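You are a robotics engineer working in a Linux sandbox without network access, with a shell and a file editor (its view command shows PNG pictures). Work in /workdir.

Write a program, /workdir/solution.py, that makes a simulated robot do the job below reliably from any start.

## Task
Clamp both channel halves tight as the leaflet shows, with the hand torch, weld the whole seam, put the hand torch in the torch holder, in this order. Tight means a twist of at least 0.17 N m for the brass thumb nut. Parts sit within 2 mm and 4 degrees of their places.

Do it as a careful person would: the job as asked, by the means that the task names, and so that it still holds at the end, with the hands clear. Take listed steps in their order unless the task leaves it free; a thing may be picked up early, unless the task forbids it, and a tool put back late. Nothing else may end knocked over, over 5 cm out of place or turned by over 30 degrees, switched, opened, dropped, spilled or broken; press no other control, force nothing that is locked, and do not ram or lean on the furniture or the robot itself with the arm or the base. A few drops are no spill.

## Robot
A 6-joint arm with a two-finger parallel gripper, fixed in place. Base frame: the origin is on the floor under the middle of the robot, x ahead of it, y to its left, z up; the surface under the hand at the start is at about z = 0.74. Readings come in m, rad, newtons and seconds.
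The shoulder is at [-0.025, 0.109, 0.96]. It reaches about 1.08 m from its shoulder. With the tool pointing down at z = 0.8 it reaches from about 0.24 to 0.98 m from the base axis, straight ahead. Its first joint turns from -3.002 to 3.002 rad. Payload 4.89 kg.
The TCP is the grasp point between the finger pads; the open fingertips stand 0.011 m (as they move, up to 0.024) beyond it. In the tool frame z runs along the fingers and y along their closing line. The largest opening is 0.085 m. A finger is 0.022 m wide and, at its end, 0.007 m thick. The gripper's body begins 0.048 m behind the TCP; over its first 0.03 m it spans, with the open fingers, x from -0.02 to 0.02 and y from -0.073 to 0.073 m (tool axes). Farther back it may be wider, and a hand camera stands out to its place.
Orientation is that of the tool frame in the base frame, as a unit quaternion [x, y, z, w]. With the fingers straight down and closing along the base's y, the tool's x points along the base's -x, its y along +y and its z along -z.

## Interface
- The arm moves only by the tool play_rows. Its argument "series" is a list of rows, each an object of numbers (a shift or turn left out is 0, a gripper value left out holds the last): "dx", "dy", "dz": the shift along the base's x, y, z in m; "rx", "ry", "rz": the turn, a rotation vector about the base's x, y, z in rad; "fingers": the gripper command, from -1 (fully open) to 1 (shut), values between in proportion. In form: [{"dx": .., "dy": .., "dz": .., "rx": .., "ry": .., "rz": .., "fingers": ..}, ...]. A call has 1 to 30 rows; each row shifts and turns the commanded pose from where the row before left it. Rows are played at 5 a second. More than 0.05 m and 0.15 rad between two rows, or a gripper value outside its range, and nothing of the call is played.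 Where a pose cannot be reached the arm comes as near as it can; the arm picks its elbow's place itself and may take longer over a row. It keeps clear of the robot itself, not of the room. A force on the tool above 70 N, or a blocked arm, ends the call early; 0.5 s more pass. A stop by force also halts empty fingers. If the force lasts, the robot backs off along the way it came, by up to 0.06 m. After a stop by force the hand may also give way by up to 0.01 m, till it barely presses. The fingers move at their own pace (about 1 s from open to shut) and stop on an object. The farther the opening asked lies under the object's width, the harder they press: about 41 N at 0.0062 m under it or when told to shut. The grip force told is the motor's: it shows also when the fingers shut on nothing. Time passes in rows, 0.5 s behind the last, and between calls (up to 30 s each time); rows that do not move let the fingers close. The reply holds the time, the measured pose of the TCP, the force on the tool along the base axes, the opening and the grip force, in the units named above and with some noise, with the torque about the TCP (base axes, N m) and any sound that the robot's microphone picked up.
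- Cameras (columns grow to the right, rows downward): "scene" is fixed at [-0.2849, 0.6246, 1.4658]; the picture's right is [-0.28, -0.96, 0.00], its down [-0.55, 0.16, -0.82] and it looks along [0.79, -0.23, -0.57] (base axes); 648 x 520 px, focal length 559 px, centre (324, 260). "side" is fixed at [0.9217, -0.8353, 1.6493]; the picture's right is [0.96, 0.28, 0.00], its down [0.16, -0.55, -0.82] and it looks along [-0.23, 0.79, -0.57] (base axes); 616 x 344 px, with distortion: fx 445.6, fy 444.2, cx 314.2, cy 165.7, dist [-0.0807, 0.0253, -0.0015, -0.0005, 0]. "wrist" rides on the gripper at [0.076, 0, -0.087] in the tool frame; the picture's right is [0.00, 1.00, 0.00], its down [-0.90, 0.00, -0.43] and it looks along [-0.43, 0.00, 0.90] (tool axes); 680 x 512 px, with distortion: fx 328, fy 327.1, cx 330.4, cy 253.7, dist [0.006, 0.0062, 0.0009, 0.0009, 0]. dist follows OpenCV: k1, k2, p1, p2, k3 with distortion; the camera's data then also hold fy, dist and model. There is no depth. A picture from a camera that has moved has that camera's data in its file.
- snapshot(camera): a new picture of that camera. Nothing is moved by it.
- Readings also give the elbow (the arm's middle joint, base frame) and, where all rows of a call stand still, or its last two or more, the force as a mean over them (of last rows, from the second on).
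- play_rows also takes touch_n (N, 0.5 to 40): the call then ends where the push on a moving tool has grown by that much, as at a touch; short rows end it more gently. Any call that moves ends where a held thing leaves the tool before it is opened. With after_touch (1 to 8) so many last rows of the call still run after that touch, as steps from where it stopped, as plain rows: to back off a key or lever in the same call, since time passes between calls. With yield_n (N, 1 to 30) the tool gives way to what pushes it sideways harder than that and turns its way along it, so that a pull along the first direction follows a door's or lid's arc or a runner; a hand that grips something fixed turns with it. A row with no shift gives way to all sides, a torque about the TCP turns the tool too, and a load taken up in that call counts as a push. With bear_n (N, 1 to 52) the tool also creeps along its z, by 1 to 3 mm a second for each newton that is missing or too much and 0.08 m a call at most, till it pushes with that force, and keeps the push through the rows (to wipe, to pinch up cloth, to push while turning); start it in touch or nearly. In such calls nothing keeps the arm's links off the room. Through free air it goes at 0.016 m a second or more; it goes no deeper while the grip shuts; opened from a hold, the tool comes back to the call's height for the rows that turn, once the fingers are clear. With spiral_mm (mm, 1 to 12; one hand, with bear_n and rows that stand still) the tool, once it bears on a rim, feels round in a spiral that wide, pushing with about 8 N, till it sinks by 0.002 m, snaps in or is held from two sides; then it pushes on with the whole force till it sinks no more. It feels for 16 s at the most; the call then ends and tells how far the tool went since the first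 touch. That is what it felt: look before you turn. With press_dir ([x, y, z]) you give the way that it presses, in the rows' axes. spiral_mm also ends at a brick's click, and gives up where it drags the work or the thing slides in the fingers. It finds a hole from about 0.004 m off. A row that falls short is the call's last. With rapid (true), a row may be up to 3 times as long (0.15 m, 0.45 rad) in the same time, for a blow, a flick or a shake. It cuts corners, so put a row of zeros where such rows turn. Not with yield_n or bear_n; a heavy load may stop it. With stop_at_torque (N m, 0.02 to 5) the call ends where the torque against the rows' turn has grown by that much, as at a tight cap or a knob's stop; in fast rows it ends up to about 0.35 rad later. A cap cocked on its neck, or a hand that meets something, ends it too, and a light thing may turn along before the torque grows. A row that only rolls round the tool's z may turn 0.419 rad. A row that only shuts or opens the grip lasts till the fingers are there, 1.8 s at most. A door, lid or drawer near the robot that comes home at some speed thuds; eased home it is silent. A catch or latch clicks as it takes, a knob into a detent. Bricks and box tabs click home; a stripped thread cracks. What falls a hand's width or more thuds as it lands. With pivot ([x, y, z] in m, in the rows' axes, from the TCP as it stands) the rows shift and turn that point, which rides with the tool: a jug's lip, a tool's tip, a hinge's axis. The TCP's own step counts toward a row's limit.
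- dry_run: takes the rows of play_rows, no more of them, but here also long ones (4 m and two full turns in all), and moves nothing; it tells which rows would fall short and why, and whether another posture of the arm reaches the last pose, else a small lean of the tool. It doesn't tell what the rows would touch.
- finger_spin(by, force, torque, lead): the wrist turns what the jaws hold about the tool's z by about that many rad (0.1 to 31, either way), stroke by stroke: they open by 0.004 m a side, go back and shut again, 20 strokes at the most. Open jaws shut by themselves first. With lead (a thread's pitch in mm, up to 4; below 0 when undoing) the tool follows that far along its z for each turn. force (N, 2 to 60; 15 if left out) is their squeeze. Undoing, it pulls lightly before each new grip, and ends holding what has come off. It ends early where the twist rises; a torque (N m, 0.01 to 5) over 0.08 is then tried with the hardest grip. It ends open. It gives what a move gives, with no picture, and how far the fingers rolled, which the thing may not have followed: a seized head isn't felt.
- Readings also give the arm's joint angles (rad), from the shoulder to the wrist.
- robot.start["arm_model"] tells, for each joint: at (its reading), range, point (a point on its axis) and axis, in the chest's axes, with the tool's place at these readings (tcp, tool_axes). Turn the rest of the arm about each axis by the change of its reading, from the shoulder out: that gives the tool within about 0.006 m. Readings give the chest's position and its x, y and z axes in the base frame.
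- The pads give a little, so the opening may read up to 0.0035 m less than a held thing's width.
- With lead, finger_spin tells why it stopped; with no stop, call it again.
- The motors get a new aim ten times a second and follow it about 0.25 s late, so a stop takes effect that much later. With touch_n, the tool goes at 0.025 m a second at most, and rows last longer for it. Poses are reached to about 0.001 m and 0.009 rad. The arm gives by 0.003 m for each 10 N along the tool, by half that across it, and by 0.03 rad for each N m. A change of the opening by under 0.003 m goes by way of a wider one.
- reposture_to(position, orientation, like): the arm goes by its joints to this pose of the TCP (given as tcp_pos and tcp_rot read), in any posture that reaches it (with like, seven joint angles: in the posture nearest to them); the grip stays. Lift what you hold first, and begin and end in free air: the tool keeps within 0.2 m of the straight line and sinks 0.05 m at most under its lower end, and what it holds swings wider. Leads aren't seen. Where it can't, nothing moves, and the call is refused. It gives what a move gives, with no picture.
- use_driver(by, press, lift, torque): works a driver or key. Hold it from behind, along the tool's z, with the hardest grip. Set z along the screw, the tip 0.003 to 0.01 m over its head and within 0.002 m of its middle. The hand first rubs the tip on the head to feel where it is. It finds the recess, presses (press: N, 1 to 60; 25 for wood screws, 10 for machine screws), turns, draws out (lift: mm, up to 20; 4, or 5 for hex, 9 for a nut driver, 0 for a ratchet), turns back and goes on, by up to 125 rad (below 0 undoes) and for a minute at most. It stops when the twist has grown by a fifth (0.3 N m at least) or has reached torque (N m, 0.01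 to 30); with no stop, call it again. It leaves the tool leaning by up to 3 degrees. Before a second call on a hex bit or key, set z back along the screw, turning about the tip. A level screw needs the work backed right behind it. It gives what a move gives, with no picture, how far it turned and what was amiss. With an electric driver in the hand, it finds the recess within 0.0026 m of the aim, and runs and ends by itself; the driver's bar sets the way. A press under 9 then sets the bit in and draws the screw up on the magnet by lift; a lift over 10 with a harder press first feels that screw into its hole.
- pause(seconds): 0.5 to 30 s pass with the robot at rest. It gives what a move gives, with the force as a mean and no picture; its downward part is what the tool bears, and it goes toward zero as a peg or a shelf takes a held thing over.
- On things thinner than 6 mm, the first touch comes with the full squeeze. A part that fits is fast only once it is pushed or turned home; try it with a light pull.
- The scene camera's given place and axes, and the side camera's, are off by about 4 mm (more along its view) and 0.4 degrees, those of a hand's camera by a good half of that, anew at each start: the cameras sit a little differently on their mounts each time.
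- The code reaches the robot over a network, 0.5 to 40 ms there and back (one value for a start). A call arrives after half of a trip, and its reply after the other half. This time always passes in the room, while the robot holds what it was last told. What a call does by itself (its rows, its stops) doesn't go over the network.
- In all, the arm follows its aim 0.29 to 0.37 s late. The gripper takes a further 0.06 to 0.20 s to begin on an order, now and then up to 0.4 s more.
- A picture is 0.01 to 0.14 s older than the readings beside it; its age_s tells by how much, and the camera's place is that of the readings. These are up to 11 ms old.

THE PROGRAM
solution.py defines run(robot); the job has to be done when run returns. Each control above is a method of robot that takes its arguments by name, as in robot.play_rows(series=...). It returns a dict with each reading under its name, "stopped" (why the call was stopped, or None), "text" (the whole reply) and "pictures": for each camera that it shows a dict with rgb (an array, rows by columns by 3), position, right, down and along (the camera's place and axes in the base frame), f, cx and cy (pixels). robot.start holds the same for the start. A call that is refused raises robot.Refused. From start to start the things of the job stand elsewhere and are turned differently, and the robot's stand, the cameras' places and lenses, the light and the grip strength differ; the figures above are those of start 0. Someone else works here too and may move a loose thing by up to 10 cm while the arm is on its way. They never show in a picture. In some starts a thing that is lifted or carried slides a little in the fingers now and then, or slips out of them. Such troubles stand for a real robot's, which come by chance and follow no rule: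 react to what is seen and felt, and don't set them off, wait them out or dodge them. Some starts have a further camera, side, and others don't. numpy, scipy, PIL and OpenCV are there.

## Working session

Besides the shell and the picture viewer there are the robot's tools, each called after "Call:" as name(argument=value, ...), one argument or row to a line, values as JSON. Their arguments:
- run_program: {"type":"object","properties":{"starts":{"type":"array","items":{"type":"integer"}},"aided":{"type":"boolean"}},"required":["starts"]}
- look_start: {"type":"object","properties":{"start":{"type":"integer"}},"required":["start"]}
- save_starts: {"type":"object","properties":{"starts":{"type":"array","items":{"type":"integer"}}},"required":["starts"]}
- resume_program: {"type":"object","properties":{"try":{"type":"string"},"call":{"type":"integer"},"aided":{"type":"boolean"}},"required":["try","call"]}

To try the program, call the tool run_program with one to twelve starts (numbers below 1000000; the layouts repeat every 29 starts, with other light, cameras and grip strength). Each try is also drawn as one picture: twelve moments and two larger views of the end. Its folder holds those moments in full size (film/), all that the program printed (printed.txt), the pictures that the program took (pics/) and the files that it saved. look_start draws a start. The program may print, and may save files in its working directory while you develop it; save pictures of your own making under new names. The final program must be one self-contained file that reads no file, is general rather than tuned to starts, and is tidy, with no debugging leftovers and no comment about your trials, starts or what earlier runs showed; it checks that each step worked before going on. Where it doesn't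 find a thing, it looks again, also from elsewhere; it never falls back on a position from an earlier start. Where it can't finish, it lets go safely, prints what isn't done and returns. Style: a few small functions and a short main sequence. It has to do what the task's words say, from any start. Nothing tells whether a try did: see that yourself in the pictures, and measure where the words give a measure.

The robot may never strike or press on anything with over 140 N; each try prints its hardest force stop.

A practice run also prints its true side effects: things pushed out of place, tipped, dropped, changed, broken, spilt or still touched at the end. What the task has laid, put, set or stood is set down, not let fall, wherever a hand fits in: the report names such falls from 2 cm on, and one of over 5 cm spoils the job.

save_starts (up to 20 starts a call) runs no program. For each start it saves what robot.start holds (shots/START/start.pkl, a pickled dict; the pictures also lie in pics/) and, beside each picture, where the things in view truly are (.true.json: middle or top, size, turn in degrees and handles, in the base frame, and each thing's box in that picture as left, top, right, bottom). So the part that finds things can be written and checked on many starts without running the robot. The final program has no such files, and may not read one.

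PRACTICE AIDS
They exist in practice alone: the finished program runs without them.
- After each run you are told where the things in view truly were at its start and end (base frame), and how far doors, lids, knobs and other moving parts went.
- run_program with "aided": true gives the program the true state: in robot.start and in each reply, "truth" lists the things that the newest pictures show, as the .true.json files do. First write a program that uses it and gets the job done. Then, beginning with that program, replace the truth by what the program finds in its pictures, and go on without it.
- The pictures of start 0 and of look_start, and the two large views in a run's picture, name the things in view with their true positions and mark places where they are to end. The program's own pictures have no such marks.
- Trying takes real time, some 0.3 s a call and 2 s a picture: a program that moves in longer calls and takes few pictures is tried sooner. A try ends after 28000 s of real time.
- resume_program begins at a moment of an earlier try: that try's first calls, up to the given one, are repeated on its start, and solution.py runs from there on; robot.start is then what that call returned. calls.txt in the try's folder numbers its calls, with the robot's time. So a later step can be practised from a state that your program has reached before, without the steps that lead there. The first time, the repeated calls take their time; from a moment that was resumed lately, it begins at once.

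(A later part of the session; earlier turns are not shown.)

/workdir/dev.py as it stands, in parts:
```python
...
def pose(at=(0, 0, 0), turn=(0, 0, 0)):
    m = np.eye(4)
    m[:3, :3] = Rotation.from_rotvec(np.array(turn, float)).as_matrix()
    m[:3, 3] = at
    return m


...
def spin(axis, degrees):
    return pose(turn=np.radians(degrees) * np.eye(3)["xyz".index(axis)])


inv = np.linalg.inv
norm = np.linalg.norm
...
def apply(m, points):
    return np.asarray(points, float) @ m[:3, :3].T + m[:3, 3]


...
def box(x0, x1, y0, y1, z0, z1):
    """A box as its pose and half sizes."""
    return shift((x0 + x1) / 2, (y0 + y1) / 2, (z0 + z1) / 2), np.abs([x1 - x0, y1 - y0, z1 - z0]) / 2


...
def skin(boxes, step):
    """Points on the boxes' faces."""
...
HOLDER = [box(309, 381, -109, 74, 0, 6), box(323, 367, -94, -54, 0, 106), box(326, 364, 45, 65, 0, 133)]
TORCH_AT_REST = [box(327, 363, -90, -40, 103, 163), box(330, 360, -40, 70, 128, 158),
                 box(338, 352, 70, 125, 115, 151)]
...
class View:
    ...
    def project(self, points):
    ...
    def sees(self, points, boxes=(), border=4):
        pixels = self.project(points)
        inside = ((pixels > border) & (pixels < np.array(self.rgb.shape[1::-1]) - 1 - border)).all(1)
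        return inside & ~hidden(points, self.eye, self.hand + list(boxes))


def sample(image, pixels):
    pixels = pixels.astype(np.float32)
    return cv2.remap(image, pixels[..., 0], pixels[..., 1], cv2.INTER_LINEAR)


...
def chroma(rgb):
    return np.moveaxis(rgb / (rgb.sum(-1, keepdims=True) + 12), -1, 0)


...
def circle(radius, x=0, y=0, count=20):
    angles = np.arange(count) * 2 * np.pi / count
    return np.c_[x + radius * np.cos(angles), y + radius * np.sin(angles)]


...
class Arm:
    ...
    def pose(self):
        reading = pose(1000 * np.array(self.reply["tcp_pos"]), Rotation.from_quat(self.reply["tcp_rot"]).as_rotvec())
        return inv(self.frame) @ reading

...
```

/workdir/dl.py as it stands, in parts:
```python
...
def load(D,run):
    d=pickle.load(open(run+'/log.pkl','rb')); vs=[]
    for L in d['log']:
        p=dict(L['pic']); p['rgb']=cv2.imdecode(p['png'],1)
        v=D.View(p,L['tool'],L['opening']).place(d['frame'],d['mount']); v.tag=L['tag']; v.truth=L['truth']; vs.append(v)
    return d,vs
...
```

Call:
run_program(
  starts=[20,9,23,24,25,1],
  aided=true,
)

```text
start 20: the program ran to its end; ended at 101 s after 65 calls; force stops 0; side effects: none; picture: runs/006_start20/film.png
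truly, at the start (base frame, m): copper backing bar middle [0.8, -0.1, 0.757], turned -90.0 degrees; side stop middle [0.653, -0.268, 0.751], turned -3.0 degrees; steel channel half middle [0.601, 0.238, 0.756], turned -152.0 degrees; blue hold-down bar middle [0.729, 0.18, 0.758], turned -90.0 degrees; side stop middle [0.502, -0.299, 0.751], turned -19.0 degrees; steel channel half middle [0.503, -0.171, 0.756], turned 78.0 degrees; blue hold-down bar middle [0.787, 0.213, 0.758], turned -98.0 degrees; brass thumb nut middle [0.498, -0.359, 0.749], turned -29.0 degrees; brass thumb nut middle [0.532, -0.382, 0.749], turned 124.0 degrees; brass thumb nut middle [0.676, -0.109, 0.754], turned 99.0 degrees; brass thumb nut middle [0.658, -0.329, 0.761], turned 165.0 degrees; hand torch middle [0.666, -0.445, 0.829], turned -90.0 degrees; seam jig middle [0.665, -0.1, 0.759], turned -90.0 degrees
truly, at the end (base frame, m): copper backing bar middle [0.8, -0.1, 0.757], turned -90.0 degrees; side stop middle [0.653, -0.268, 0.751], turned -3.0 degrees; steel channel half middle [0.601, 0.238, 0.756], turned -152.0 degrees; blue hold-down bar middle [0.729, 0.18, 0.758], turned -90.0 degrees; side stop middle [0.502, -0.299, 0.751], turned -19.0 degrees; steel channel half middle [0.503, -0.171, 0.756], turned 78.0 degrees; blue hold-down bar middle [0.787, 0.213, 0.758], turned -98.0 degrees; brass thumb nut middle [0.498, -0.359, 0.749], turned -29.0 degrees; brass thumb nut middle [0.532, -0.382, 0.749], turned 124.0 degrees; brass thumb nut middle [0.676, -0.109, 0.754], turned 99.0 degrees; brass thumb nut middle [0.658, -0.329, 0.761], turned 165.0 degrees; hand torch middle [0.666, -0.445, 0.829], turned -90.0 degrees; seam jig middle [0.665, -0.1, 0.759],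 turned -90.0 degrees; jig leaflet middle [0.929, 0.25, 0.873], turned -90.0 degrees
[ 60.1   0.1 960.1] 133.9454 424.9838467324319 391.9788458967743 100.05649999999999 242.10000000000002
jig 0.8994071 [5. 0.] -3.0000000000000315
[ 663.43 -100.05  740.06] -89.97370202241723 [-1.7   1.01 -3.19 -0.23 -0.14 -0.07]
corr [-0.59  0.68  1.69] [-0.    0.    0.11] [0.195, 0.337, 0.0, 1.799, 2.135, 1.574, 0.194]
corr [ 1.11 -0.63 -0.31] [ 0. -0.  0.] [0.194, 0.33, 0.0, 1.803, 2.131, 1.573, 0.192]
corr [ 0.11  0.17 -0.51] [ 0. -0.  0.] [0.194, 0.332, 0.0, 1.799, 2.129, 1.573, 0.194]
corr [ 0.11  0.17 -0.51] [ 0. -0.  0.] [0.194, 0.332, 0.0, 1.799, 2.129, 1.573, 0.194]
corr [0.31 0.17 0.79] [ 0. -0.  0.] [0.194, 0.333, 0.0, 1.801, 2.131, 1.573, 0.194]
corr [-0.49 -0.83 -0.51] [ 0. -0.  0.] [0.192, 0.332, 0.0, 1.799, 2.129, 1.573, 0.192]

start 9: the program ran to its end; ended at 95 s after 65 calls; force stops 0; side effects: none; picture: runs/006_start9/film.png
truly, at the start (base frame, m): copper backing bar middle [0.636, 0.495, 0.757], turned -45.0 degrees; side stop middle [0.673, 0.02, 0.751], turned -119.0 degrees; steel channel half middle [0.213, 0.442, 0.756], turned 14.0 degrees; blue hold-down bar middle [0.388, 0.643, 0.758], turned -45.0 degrees; side stop middle [0.836, 0.077, 0.751], turned 177.0 degrees; steel channel half middle [0.356, 0.582, 0.756], turned -47.0 degrees; blue hold-down bar middle [0.302, 0.546, 0.746], turned -44.0 degrees; brass thumb nut middle [0.663, 0.209, 0.761], turned 79.0 degrees; brass thumb nut middle [0.703, 0.257, 0.761], turned -114.0 degrees; brass thumb nut middle [0.528, 0.4, 0.756], turned 147.0 degrees; brass thumb nut middle [0.558, 0.244, 0.749], turned -62.0 degrees; hand torch middle [0.786, 0.156, 0.829], turned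 -45.0 degrees; seam jig middle [0.541, 0.4, 0.759], turned -45.0 degrees; torch holder top [0.771, 0.141, 0.747], turned -45.0 degrees
truly, at the end (base frame, m): copper backing bar middle [0.636, 0.495, 0.757], turned -45.0 degrees; side stop middle [0.627, -0.01, 0.751], turned -113.0 degrees; steel channel half middle [0.213, 0.442, 0.756], turned 14.0 degrees; blue hold-down bar middle [0.388, 0.643, 0.758], turned -45.0 degrees; side stop middle [0.836, 0.077, 0.751], turned 177.0 degrees; steel channel half middle [0.356, 0.582, 0.756], turned -47.0 degrees; blue hold-down bar middle [0.302, 0.546, 0.746], turned -44.0 degrees; brass thumb nut middle [0.663, 0.209, 0.761], turned 79.0 degrees; brass thumb nut middle [0.703, 0.257, 0.761], turned -114.0 degrees; brass thumb nut middle [0.528, 0.4, 0.756], turned 147.0 degrees; brass thumb nut middle [0.558, 0.244, 0.749], turned -62.0 degrees; hand torch middle [0.786, 0.156, 0.829], turned -45.0 degrees; seam jig middle [0.541, 0.4, 0.759], turned -45.0 degrees; torch holder top [0.771, 0.141, 0.747], turned -45.0 degrees; jig leaflet middle [0.486, 0.817, 0.873], turned -42.0 degrees
[ 59.9   0.  960. ] 134.05208 424.9699598860707 392.01803522337747 100.03566000000001 242.1
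jig 0.90823007 [-5.  0.] 0.0
[540.9  400.77 739.99] -44.9668799598083 [-1.45  2.65 11.56 -0.15 -0.46  0.03]
corr [-0.53 -0.44  0.21] [ 0.11 -0.23 -0.  ] [0.908, 0.613, 0.0, 1.391, 2.004, 1.569, -0.932]
corr [ 0.44 -0.59  0.21] [-0.  0. -0.] [0.908, 0.613, 0.0, 1.393, 2.004, 1.569, -0.934]
corr [-0.51  0.6  -0.79] [ 0.09 -0.07  0.  ] [0.909, 0.611, 0.0, 1.391, 2.002, 1.571, -0.932]
corr [ 0.49 -0.78  0.41] [0.03 0.41 0.  ] [0.909, 0.616, 0.0, 1.386, 1.997, 1.578, -0.93]
corr [-0.46  0.41  0.11] [-0.07 -0.09 -0.  ] [0.909, 0.613, 0.0, 1.391, 2.004, 1.571, -0.932]
corr [ 0.56  0.48 -0.88] [ 0.09 -0.07  0.  ] [0.908, 0.609, 0.0, 1.393, 2.004, 1.571, -0.932]

start 23: the program ran to its end; ended at 108 s after 65 calls; force stops 0; side effects: none; picture: runs/006_start23/film.png
truly, at the start (base frame, m): copper backing bar middle [0.672, 0.53, 0.757], turned -45.0 degrees; side stop middle [0.729, 0.56, 0.751], turned -72.0 degrees; steel channel half middle [0.398, 0.271, 0.756], turned -51.0 degrees; blue hold-down bar middle [0.329, 0.638, 0.746], turned -46.0 degrees; side stop middle [0.891, 0.111, 0.751], turned 30.0 degrees; steel channel half middle [0.287, 0.462, 0.756], turned 33.0 degrees; blue hold-down bar middle [0.46, 0.715, 0.758], turned -45.0 degrees; brass thumb nut middle [0.786, 0.234, 0.749], turned -29.0 degrees; brass thumb nut middle [0.708, 0.145, 0.752], turned 162.0 degrees; brass thumb nut middle [0.704, 0.248, 0.761], turned 154.0 degrees; brass thumb nut middle [0.633, 0.269, 0.749], turned 31.0 degrees; hand torch middle [0.821, 0.191, 0.829], turned -45.0 degrees; seam jig middle [0.576, 0.435, 0.759], turned -45.0 degrees; torch holder top [0.806, 0.177, 0.747], turned -45.0 degrees
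truly, at the end (base frame, m): copper backing bar middle [0.672, 0.53, 0.757], turned -45.0 degrees; side stop middle [0.729, 0.56, 0.751], turned -72.0 degrees; steel channel half middle [0.398, 0.271, 0.756], turned -51.0 degrees; blue hold-down bar middle [0.329, 0.638, 0.746], turned -46.0 degrees; side stop middle [0.891, 0.111, 0.751], turned 30.0 degrees; steel channel half middle [0.287, 0.462, 0.756], turned 33.0 degrees; blue hold-down bar middle [0.46, 0.715, 0.758], turned -45.0 degrees; brass thumb nut middle [0.786, 0.234, 0.749], turned -29.0 degrees; brass thumb nut middle [0.708, 0.145, 0.752], turned 162.0 degrees; brass thumb nut middle [0.704, 0.248, 0.761], turned 154.0 degrees; brass thumb nut middle [0.633, 0.269, 0.749], turned 31.0 degrees; hand torch middle [0.821, 0.191, 0.829], turned -45.0 degrees; seam jig middle [0.576, 0.435, 0.759], turned -45.0 degrees; torch holder top [0.806, 0.177, 0.747], turned -45.0 degrees; jig leaflet middle [0.508, 0.871, 0.873], turned -46.0 degrees
[ 59.9   0.  959.9] 134.05580999999998 425.0167246936696 391.9855728452986 99.99546 242.1
jig 0.909655 [-10. -10.] -3.0000000000000315
[575.74 435.71 740.15] -45.00421826793712 [-0.15  3.75  1.93 -0.38  0.05 -0.19]
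corr [ 0.45 -0.31  0.06] [-0. -0. -0.] [0.974, 0.562, 0.0, 1.517, 2.082, 1.573, -0.855]
corr [-0.17  0.46 -0.04] [-0. -0. -0.] [0.976, 0.562, 0.0, 1.515, 2.082, 1.573, -0.853]
corr [ 0.47  0.   -0.84] [-0. -0. -0.] [0.976, 0.56, 0.0, 1.515, 2.08, 1.573, -0.855]
corr [-0.67 -0.39  0.56] [-0. -0. -0.] [0.976, 0.564, 0.0, 1.511, 2.08, 1.573, -0.853]
corr [ 0.2   0.24 -0.74] [-0. -0. -0.] [0.976, 0.56, 0.0, 1.515, 2.08, 1.573, -0.853]
corr [0.03 0.1  0.56] [-0. -0. -0.] [0.976, 0.562, 0.0, 1.515, 2.082, 1.573, -0.853]

start 24: the program ran to its end; ended at 97 s after 65 calls; force stops 0; side effects: none; picture: runs/006_start24/film.png
truly, at the start (base frame, m): copper backing bar middle [0.707, 0.495, 0.757], turned -45.0 degrees; side stop middle [0.686, 0.077, 0.751], turned 80.0 degrees; steel channel half middle [0.231, 0.447, 0.756], turned -135.0 degrees; blue hold-down bar middle [0.462, 0.465, 0.746], turned 45.0 degrees; side stop middle [0.5, 0.275, 0.751], turned 117.0 degrees; steel channel half middle [0.398, 0.583, 0.756], turned -65.0 degrees; blue hold-down bar middle [0.496, 0.679, 0.758], turned -45.0 degrees; brass thumb nut middle [0.632, 0.379, 0.756], turned -90.0 degrees; brass thumb nut middle [0.579, 0.24, 0.749], turned -131.0 degrees; brass thumb nut middle [0.757, 0.073, 0.749], turned 59.0 degrees; brass thumb nut middle [0.785, 0.503, 0.749], turned 6.0 degrees; hand torch middle [0.856, 0.156, 0.829], turned -45.0 degrees; seam jig middle [0.612, 0.399, 0.759], turned -45.0 degrees; torch holder top [0.841, 0.141, 0.747], turned -45.0 degrees
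truly, at the end (base frame, m): copper backing bar middle [0.707, 0.495, 0.757], turned -45.0 degrees; side stop middle [0.686, 0.077, 0.751], turned 80.0 degrees; steel channel half middle [0.231, 0.447, 0.756], turned -135.0 degrees; blue hold-down bar middle [0.462, 0.465, 0.746], turned 45.0 degrees; side stop middle [0.5, 0.275, 0.751], turned 117.0 degrees; steel channel half middle [0.398, 0.583, 0.756], turned -65.0 degrees; blue hold-down bar middle [0.496, 0.679, 0.758], turned -45.0 degrees; brass thumb nut middle [0.632, 0.379, 0.756], turned -90.0 degrees; brass thumb nut middle [0.579, 0.24, 0.749], turned -131.0 degrees; brass thumb nut middle [0.757, 0.073, 0.749], turned 59.0 degrees; brass thumb nut middle [0.785, 0.503, 0.749], turned 6.0 degrees; hand torch middle [0.856, 0.156, 0.829], turned -45.0 degrees; seam jig middle [0.612, 0.399, 0.759], turned -45.0 degrees; torch holder top [0.841, 0.141, 0.747], turned -45.0 degrees
[ 60.1  -0.2 960. ] 133.99322999999998 425.00025722984134 392.009896597341 99.94367000000003 242.00988999999998
jig 0.9013152 [-10.  10.] -3.0000000000000315
[611.38 400.2  740.48] -45.03994038360645 [ 2.87 -0.81 -2.24  0.17 -0.31  0.31]
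corr [-0.57 -0.74  0.43] [-0.   -0.    0.11] [0.932, 0.086, 0.0, 2.119, 2.203, 1.567, 0.15]
corr [ 0.43  1.38 -0.46] [-0.   -0.    0.11] [0.935, 0.084, 0.0, 2.117, 2.199, 1.567, 0.155]
corr [ 0.42 -0.75  0.63] [-0. -0.  0.] [0.93, 0.084, 0.0, 2.122, 2.203, 1.566, 0.15]
corr [0.07 0.46 0.83] [-0.   -0.    0.11] [0.934, 0.086, 0.0, 2.119, 2.203, 1.567, 0.154]
corr [ 0.07  0.46 -0.67] [ 0.04 -0.11 -0.51] [0.934, 0.084, 0.0, 2.117, 2.199, 1.567, 0.143]
corr [-0.5  -0.53  0.73] [-0.   -0.    0.11] [0.932, 0.086, 0.0, 2.119, 2.203, 1.566, 0.15]

start 25: the program ran to its end; ended at 91 s after 65 calls; force stops 0; side effects: none; picture: runs/006_start25/film.png
truly, at the start (base frame, m): copper backing bar middle [0.672, 0.459, 0.757], turned -45.0 degrees; side stop middle [0.709, 0.086, 0.751], turned 47.0 degrees; steel channel half middle [0.271, 0.374, 0.756], turned 38.0 degrees; blue hold-down bar middle [0.424, 0.607, 0.758], turned -45.0 degrees; side stop middle [0.639, 0.05, 0.751], turned -9.0 degrees; steel channel half middle [0.359, 0.539, 0.756], turned -53.0 degrees; blue hold-down bar middle [0.46, 0.644, 0.758], turned -45.0 degrees; brass thumb nut middle [0.405, 0.333, 0.749], turned -25.0 degrees; brass thumb nut middle [0.686, 0.403, 0.751], turned -46.0 degrees; brass thumb nut middle [0.513, 0.266, 0.749], turned 12.0 degrees; brass thumb nut middle [0.641, 0.192, 0.751], turned 45.0 degrees; hand torch middle [0.821, 0.121, 0.829], turned -45.0 degrees; seam jig middle [0.576, 0.364, 0.759], turned -45.0 degrees; torch holder top [0.806, 0.106, 0.747], turned -45.0 degrees
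truly, at the end (base frame, m): copper backing bar middle [0.672, 0.459, 0.757], turned -45.0 degrees; side stop middle [0.709, 0.086, 0.751], turned 47.0 degrees; steel channel half middle [0.271, 0.374, 0.756], turned 38.0 degrees; blue hold-down bar middle [0.424, 0.607, 0.758], turned -45.0 degrees; side stop middle [0.639, 0.05, 0.751], turned -9.0 degrees; steel channel half middle [0.359, 0.539, 0.756], turned -53.0 degrees; blue hold-down bar middle [0.46, 0.644, 0.758], turned -45.0 degrees; brass thumb nut middle [0.405, 0.333, 0.749], turned -25.0 degrees; brass thumb nut middle [0.686, 0.403, 0.751], turned -46.0 degrees; brass thumb nut middle [0.513, 0.266, 0.749], turned 12.0 degrees; brass thumb nut middle [0.641, 0.192, 0.751], turned 45.0 degrees; hand torch middle [0.821, 0.121, 0.829], turned -45.0 degrees; seam jig middle [0.576, 0.364, 0.759], turned -45.0 degrees; torch holder top [0.806, 0.106, 0.747], turned -45.0 degrees; jig leaflet middle [0.496, 0.794, 0.873], turned -45.0 degrees
[ 60.   -0.3 960.1] 133.93742999999998 424.9922788675116 391.9831371164104 99.99247999999997 242.13533999999996
jig 0.8883414 [ 5. 10.] -3.0000000000000315
[577.34 364.95 739.41] -45.017517742400216 [-0.71 -1.69  0.45  0.14  0.2  -0.05]
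corr [ 0.98  0.21 -0.44] [ 0.13  0.1  -0.  ] [0.82, 0.71, 0.0, 1.22, 1.93, 1.564, -2.058]
corr [-0.45 -0.85 -0.33] [-0. -0. -0.] [0.822, 0.712, 0.0, 1.216, 1.927, 1.564, -2.056]
corr [-0.27 -1.    0.87] [-0. -0. -0.] [0.822, 0.714, 0.0, 1.218, 1.93, 1.564, -2.056]
corr [ 1.1  -0.13  0.86] [ 0.13  0.1  -0.  ] [0.82, 0.714, 0.0, 1.22, 1.93, 1.564, -2.058]
corr [-0.15  0.21  0.57] [ 0.13  0.1  -0.  ] [0.822, 0.712, 0.0, 1.222, 1.932, 1.564, -2.056]
corr [ 0.86 -0.27  0.56] [-0.61 -0.27  0.  ] [0.82, 0.719, 0.0, 1.204, 1.909, 1.564, -2.058]

start 1: the program ran to its end; ended at 103 s after 65 calls; force stops 0; side effects: none; picture: runs/006_start1/film.png
truly, at the start (base frame, m): copper backing bar middle [0.707, 0.424, 0.757], turned -45.0 degrees; side stop middle [0.982, 0.026, 0.751], turned -121.0 degrees; steel channel half middle [0.459, 0.131, 0.756], turned -54.0 degrees; blue hold-down bar middle [0.459, 0.572, 0.758], turned -45.0 degrees; side stop middle [0.852, 0.251, 0.755], turned -45.0 degrees; steel channel half middle [0.401, 0.527, 0.756], turned -50.0 degrees; blue hold-down bar middle [0.254, 0.276, 0.746], turned 3.0 degrees; brass thumb nut middle [0.55, 0.39, 0.756], turned -66.0 degrees; brass thumb nut middle [0.59, 0.167, 0.749], turned -147.0 degrees; brass thumb nut middle [0.629, 0.111, 0.749], turned 88.0 degrees; brass thumb nut middle [0.7, 0.018, 0.749], turned -64.0 degrees; hand torch middle [0.856, 0.085, 0.829], turned -45.0 degrees; seam jig middle [0.612, 0.329, 0.759], turned -45.0 degrees; torch holder top [0.841, 0.071, 0.747], turned -45.0 degrees
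truly, at the end (base frame, m): copper backing bar middle [0.707, 0.424, 0.757], turned -45.0 degrees; side stop middle [0.982, 0.026, 0.751], turned -121.0 degrees; steel channel half middle [0.459, 0.131, 0.756], turned -54.0 degrees; blue hold-down bar middle [0.459, 0.572, 0.758], turned -45.0 degrees; side stop middle [0.852, 0.251, 0.755], turned -45.0 degrees; steel channel half middle [0.401, 0.527, 0.756], turned -50.0 degrees; blue hold-down bar middle [0.254, 0.276, 0.746], turned 3.0 degrees; brass thumb nut middle [0.55, 0.39, 0.756], turned -66.0 degrees; brass thumb nut middle [0.59, 0.167, 0.749], turned -147.0 degrees; brass thumb nut middle [0.629, 0.111, 0.749], turned 88.0 degrees; brass thumb nut middle [0.7, 0.018, 0.749], turned -64.0 degrees; hand torch middle [0.856, 0.085, 0.829], turned -45.0 degrees; seam jig middle [0.612, 0.329, 0.759], turned -45.0 degrees; torch holder top [0.841, 0.071, 0.747], turned -45.0 degrees; jig leaflet middle [0.526, 0.745, 0.873], turned -36.0 degrees
[ 59.9   0.1 959.9] 134.02137000000002 424.9878157018363 392.0006623689772 100.03240000000001 242.06657000000004
jig 0.9059386 [-5. -5.] -3.0000000000000315
[612.76 329.19 740.3 ] -44.86893211142496 [ 2.01  1.81 -4.37  0.14  0.07  0.15]
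corr [-0.91 -0.59  0.81] [-0. -0.  0.] [0.768, 0.419, 0.0, 1.684, 2.105, 1.573, -2.115]
corr [ 0.2   0.46 -0.48] [-0. -0.  0.] [0.766, 0.417, 0.0, 1.684, 2.103, 1.574, -2.119]
corr [ 0.2   0.46 -0.58] [-0. -0.  0.] [0.766, 0.417, 0.0, 1.684, 2.103, 1.574, -2.119]
corr [ 0.23 -0.58  0.72] [-0. -0.  0.] [0.768, 0.421, 0.0, 1.682, 2.105, 1.574, -2.117]
corr [ 0.23 -0.58 -0.28] [-0. -0.  0.] [0.768, 0.419, 0.0, 1.682, 2.101, 1.574, -2.117]
corr [-0.48  0.64 -0.29] [-0. -0.  0.] [0.768, 0.415, 0.0, 1.686, 2.103, 1.574, -2.117]
```

```bash
cd /workdir; python3 - <<'E'
import dev as D; from dev import *; from dl import *; from truthlib import *
tiles=[]
for run in ['runs/005_start13','runs/005_start2']+sorted(glob.glob('runs/006_*')):
    d,vs=load(D,run)
    for v in vs:
        if v.tag[0]=='nut':
            t=min((t for t in v.truth if 'nut' in t['name']),key=lambda t:norm(apply(inv(d['frame']),1e3*np.array(t['centre']))-v.tag[1]),default={})
            u=v.project(v.tag[1]); im=cv2.getRectSubPix(bgr(v),(80,80),tuple(map(float,u)))
            im=cv2.rotate(cv2.resize(im,(190,190),interpolation=cv2.INTER_CUBIC),cv2.ROTATE_180)
            cv2.putText(im,f"{run.split('start')[1]} T{t.get('tilt')} z{v.tag[1][2]:.0f}",(2,12),0,.45,(255,255,255),1); tiles.append(im)
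cv2.imwrite('v/a.png',np.vstack([np.hstack(tiles[i:i+8]) for i in range(0,64,8)]))
E
```

```text
(no output)
```

View /workdir/v/a.png

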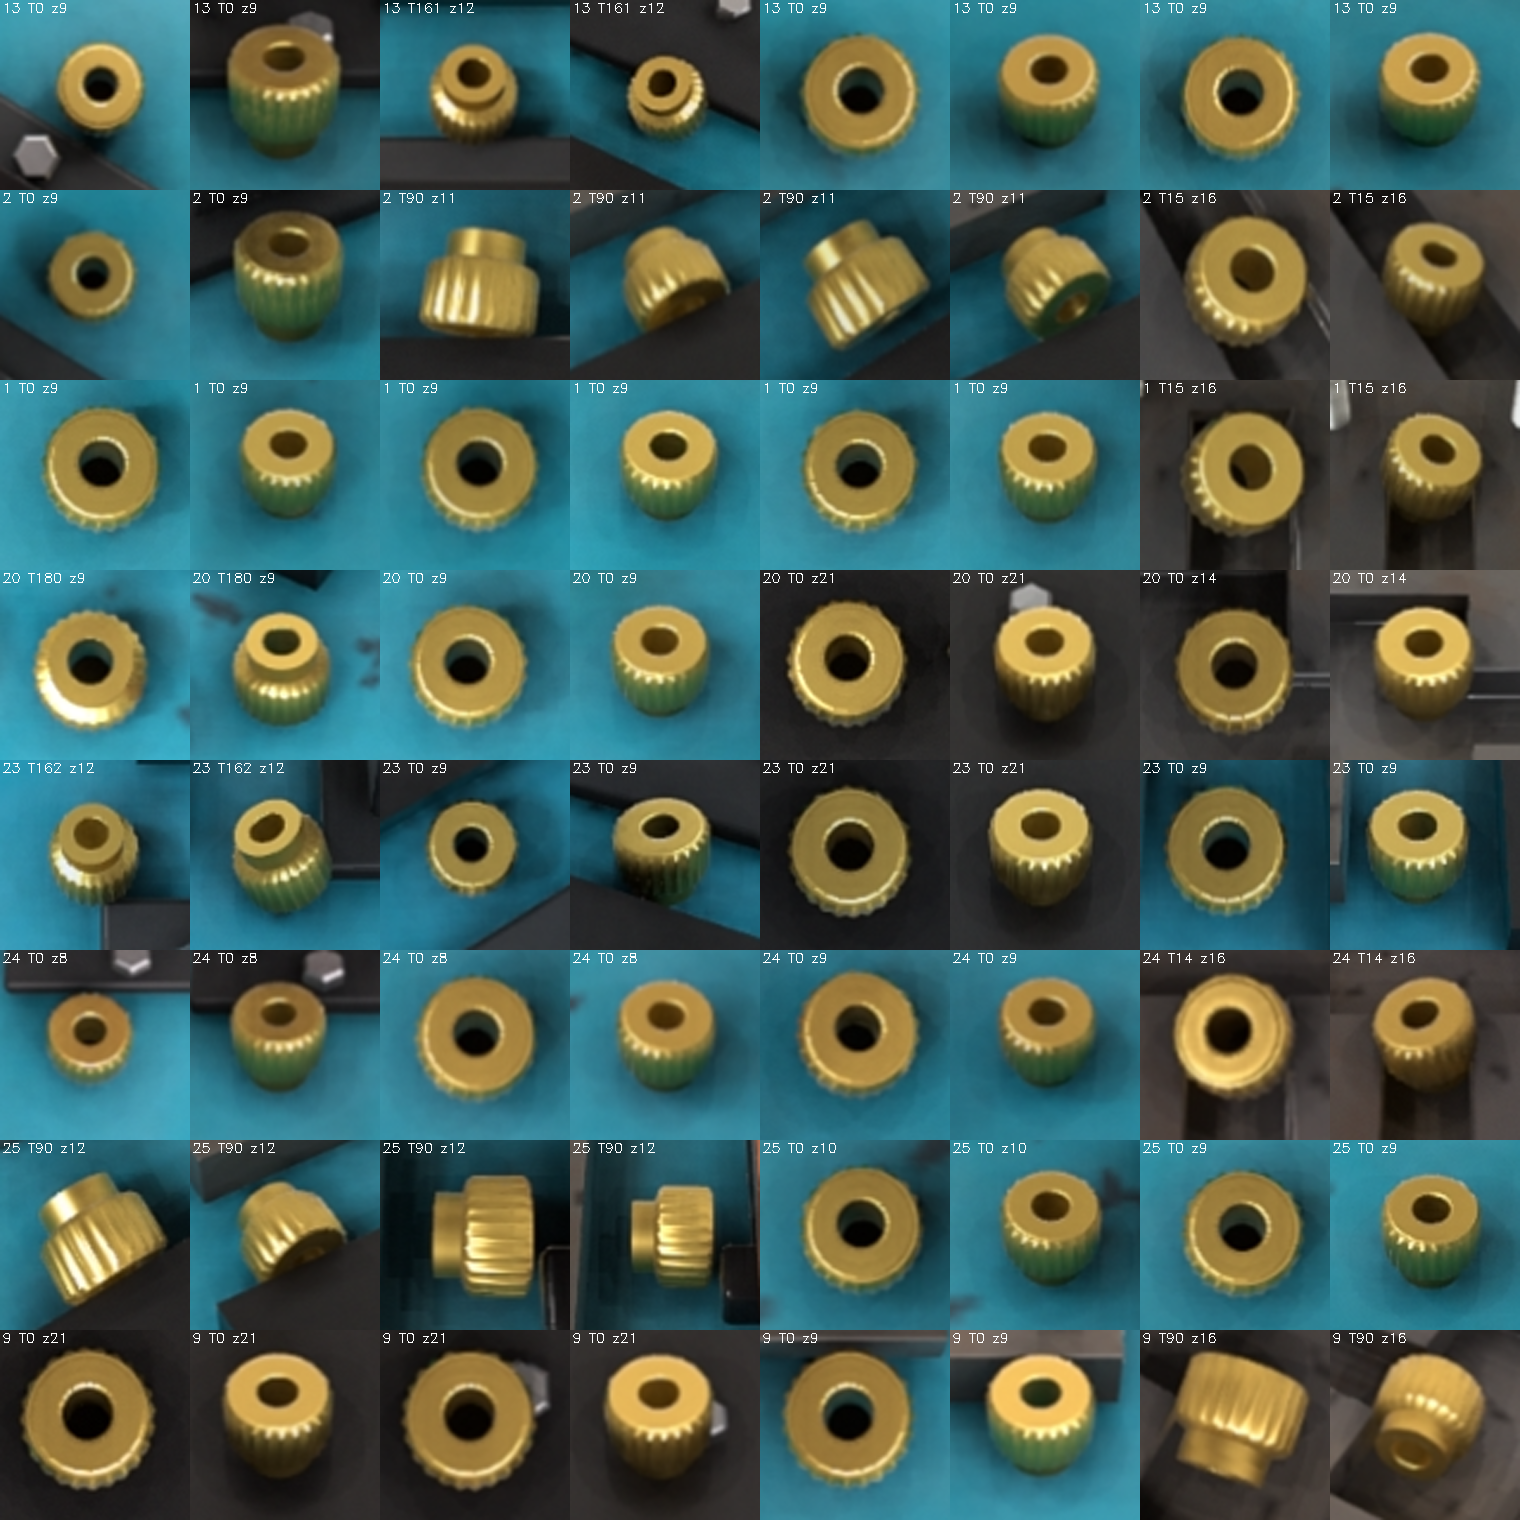

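```bash
cd /workdir; cat > tl.py <<'E'
import numpy as np
def things(D,d,vs):
    out=[]
    for v in vs[::-1]:
        for t in v.truth or []:
            if 'centre' in t and 'size' in t and not any(t['name']==u['name'] and np.linalg.norm(np.subtract(t['centre'],u['centre']))<.01 for u in out):
                t=dict(t); t['m']=D.inv(d['frame'])@D.pose(1e3*np.array(t['centre']))@D.spin('z',t['yaw']); out.append(t)
    return out
E
python3 - <<'E'
import dev as D; from dev import *; from dl import *; from tl import *
np.set_printoptions(precision=2,suppress=True,linewidth=200)
for run in ['runs/005_start13','runs/005_start2']+sorted(glob.glob('runs/006_*')):
    d,vs=load(D,run); T=things(D,d,vs); S={}
    def add(k,P):
        for v in vs[:14]:
            ok=v.sees(P,HOLDER[1:]+TORCH_AT_REST)
            if ok.any(): S.setdefault(k,[]).append(sample(v.rgb,v.project(P[ok])[None])[0])
    for t in T:
        s=500*np.array(t['size']); k=t['name'].split()[0]
        if k in('copper','blue','side'): add(k,apply(t['m'],skin([box(-.7*s[0],.7*s[0],-2,2,s[2]-.1,s[2])],4)))
        if k=='steel': add(k,apply(t['m'],skin([box(-60,60,-8,8,-13.1,-13)],4)))
        if k=='brass' and t['tilt']==0: add(k,apply(t['m'],np.c_[circle(7),np.full(20,9)]))
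    add('plate',skin([box(-70,70,40,55,14.9,15),box(-70,70,-80,-70,14.9,15)],4)); add('rack',skin([box(185,265,125,135,11.9,12)],4))
    add('bench',skin([box(-100,400,-350,-320,0,.1),box(490,550,-100,100,0,.1)],8)); add('head',skin([box(332,358,-44,-42,162.9,163)],3))
    print(run)
    for k in sorted(S):
        a=np.vstack(S[k]); r,g,b=chroma(a); q=lambda x:np.percentile(x,[5,50,95])
        if run[-2:] in('13','24','25','t2'): print(f'  {k:7s}',np.median(a,0),'r-g',q(r-g),'g-b',q(g-b),'G',q(a[:,1]))
E
```

```text
runs/005_start13
  bench   [ 54.9  147.28 165.  ] r-g [-0.28 -0.25 -0.21] g-b [-0.05 -0.05 -0.04] G [125.81 147.28 183.27]
  blue    [ 61.29  95.85 157.88] r-g [-0.12 -0.11 -0.08] g-b [-0.2  -0.19 -0.16] G [ 82.76  95.85 115.42]
  brass   [194.59 156.88  78.1 ] r-g [0.01 0.09 0.11] g-b [0.04 0.18 0.19] G [107.   156.88 249.12]
  copper  [186.31 102.81  63.48] r-g [0.21 0.22 0.23] g-b [0.1  0.11 0.11] G [ 84.25 102.81 116.35]
  head    [199.22  72.26  55.04] r-g [0.14 0.37 0.4 ] g-b [0.02 0.07 0.08] G [ 48.73  72.26 142.13]
  plate   [91.47 83.14 77.7 ] r-g [0.02 0.03 0.04] g-b [0.01 0.02 0.03] G [ 68.25  83.14 103.21]
  rack    [41.3  38.59 37.79] r-g [0.   0.02 0.03] g-b [-0.01  0.01  0.02] G [33.98 38.59 52.  ]
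  side    [238.35 197.2   54.96] r-g [0.03 0.08 0.1 ] g-b [0.16 0.29 0.31] G [163.98 197.2  228.64]
  steel   [165.02 162.08 162.  ] r-g [0.   0.01 0.01] g-b [-0.    0.    0.01] G [113.63 162.08 225.15]
runs/005_start2
  bench   [ 48.75 147.63 167.88] r-g [-0.29 -0.25 -0.22] g-b [-0.06 -0.05 -0.05] G [122.72 147.63 168.38]
  blue    [ 61.67 100.51 164.96] r-g [-0.13 -0.12 -0.08] g-b [-0.21 -0.2  -0.04] G [ 87.46 100.51 229.15]
  brass   [155.2  131.41  68.33] r-g [0.05 0.07 0.08] g-b [0.15 0.18 0.19] G [115.18 131.41 175.72]
  copper  [172.49  98.87  62.89] r-g [0.2  0.21 0.22] g-b [0.1  0.11 0.11] G [ 88.09  98.87 122.44]
  head    [198.9   74.91  51.64] r-g [0.19 0.37 0.39] g-b [0.04 0.07 0.13] G [ 56.    74.91 109.77]
  plate   [85.48 80.52 76.04] r-g [0.01 0.02 0.03] g-b [0.01 0.02 0.03] G [ 66.72  80.52 103.38]
  rack    [40.39 40.   39.52] r-g [-0.01  0.    0.01] g-b [-0.01  0.    0.01] G [31.   40.   62.97]
  side    [223.46 196.91  51.37] r-g [0.02 0.06 0.08] g-b [0.24 0.3  0.33] G [182.8  196.91 216.26]
  steel   [140.11 143.1  145.  ] r-g [-0.01 -0.01 -0.  ] g-b [-0.01 -0.    0.  ] G [120.61 143.1  166.54]
runs/006_start1
runs/006_start20
runs/006_start23
runs/006_start24
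  bench   [ 56.03 152.27 174.03] r-g [-0.28 -0.24 -0.21] g-b [-0.06 -0.06 -0.05] G [128.   152.27 183.39]
  blue    [ 60.25  94.   157.85] r-g [-0.11 -0.11 -0.09] g-b [-0.21 -0.2  -0.17] G [ 74.43  94.   112.  ]
  brass   [202.81 163.31  84.19] r-g [0.03 0.08 0.1 ] g-b [0.07 0.17 0.18] G [125.37 163.31 228.06]
  copper  [192.05 106.17  67.03] r-g [0.22 0.23 0.24] g-b [0.09 0.1  0.1 ] G [ 81.89 106.17 115.86]
  head    [199.33  73.21  57.92] r-g [0.16 0.37 0.4 ] g-b [0.02 0.07 0.08] G [ 55.85  73.21 136.32]
  plate   [91.64 81.79 77.67] r-g [0.03 0.04 0.05] g-b [0.01 0.02 0.03] G [61.   81.79 96.  ]
  rack    [42.34 39.18 38.95] r-g [0.01 0.02 0.03] g-b [-0.01  0.    0.01] G [29.22 39.18 53.  ]
  side    [250.06 226.07  73.29] r-g [0.   0.05 0.09] g-b [0.13 0.25 0.31] G [194.99 226.07 254.79]
  steel   [152.62 149.06 152.57] r-g [0.   0.01 0.01] g-b [-0.01 -0.01 -0.  ] G [100.85 149.06 170.6 ]
runs/006_start25
  bench   [ 55.31 156.07 175.89] r-g [-0.28 -0.25 -0.22] g-b [-0.06 -0.05 -0.04] G [136.39 156.07 181.95]
  blue    [ 62.35  98.23 160.02] r-g [-0.12 -0.11 -0.09] g-b [-0.2  -0.19 -0.16] G [ 85.84  98.23 116.16]
  brass   [217.79 179.09  90.29] r-g [0.   0.07 0.09] g-b [0.02 0.18 0.19] G [122.03 179.09 255.  ]
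  copper  [188.93 107.07  68.51] r-g [0.21 0.22 0.23] g-b [0.1  0.1  0.11] G [ 91.69 107.07 123.37]
  head    [195.11  70.22  50.17] r-g [0.21 0.37 0.4 ] g-b [0.03 0.07 0.08] G [ 56.13  70.22 117.53]
  plate   [91.04 84.36 79.19] r-g [0.02 0.02 0.04] g-b [0.01 0.02 0.03] G [ 64.78  84.36 109.2 ]
  rack    [44.88 43.33 43.  ] r-g [0.   0.01 0.02] g-b [-0.01  0.    0.01] G [35.12 43.33 62.7 ]
  side    [254.51 240.69  85.34] r-g [-0.    0.02  0.09] g-b [0.11 0.26 0.33] G [190.81 240.69 255.  ]
  steel   [149.02 148.49 150.03] r-g [-0. -0.  0.] g-b [-0.01 -0.    0.  ] G [111.1  148.49 177.55]
runs/006_start9
```

```bash
cd /workdir; python3 - <<'E'
import dev as D; from dev import *; from dl import *; from tl import *
ims=[]
for run in ['runs/005_start13','runs/006_start24','runs/006_start9']:
    d,vs=load(D,run)
    ims+=[cv2.rotate(bgr(v),cv2.ROTATE_180) for v in vs if v.tag[0]=='half']
d,vs=load(D,'runs/006_start9'); ims+=[cv2.rotate(bgr(v),cv2.ROTATE_180) for v in (vs[0],vs[6],vs[13])]
cv2.imwrite('v/a.png',np.vstack([np.hstack(ims[i:i+3]) for i in range(0,9,3)]))
E
```

```text
(no output)
```

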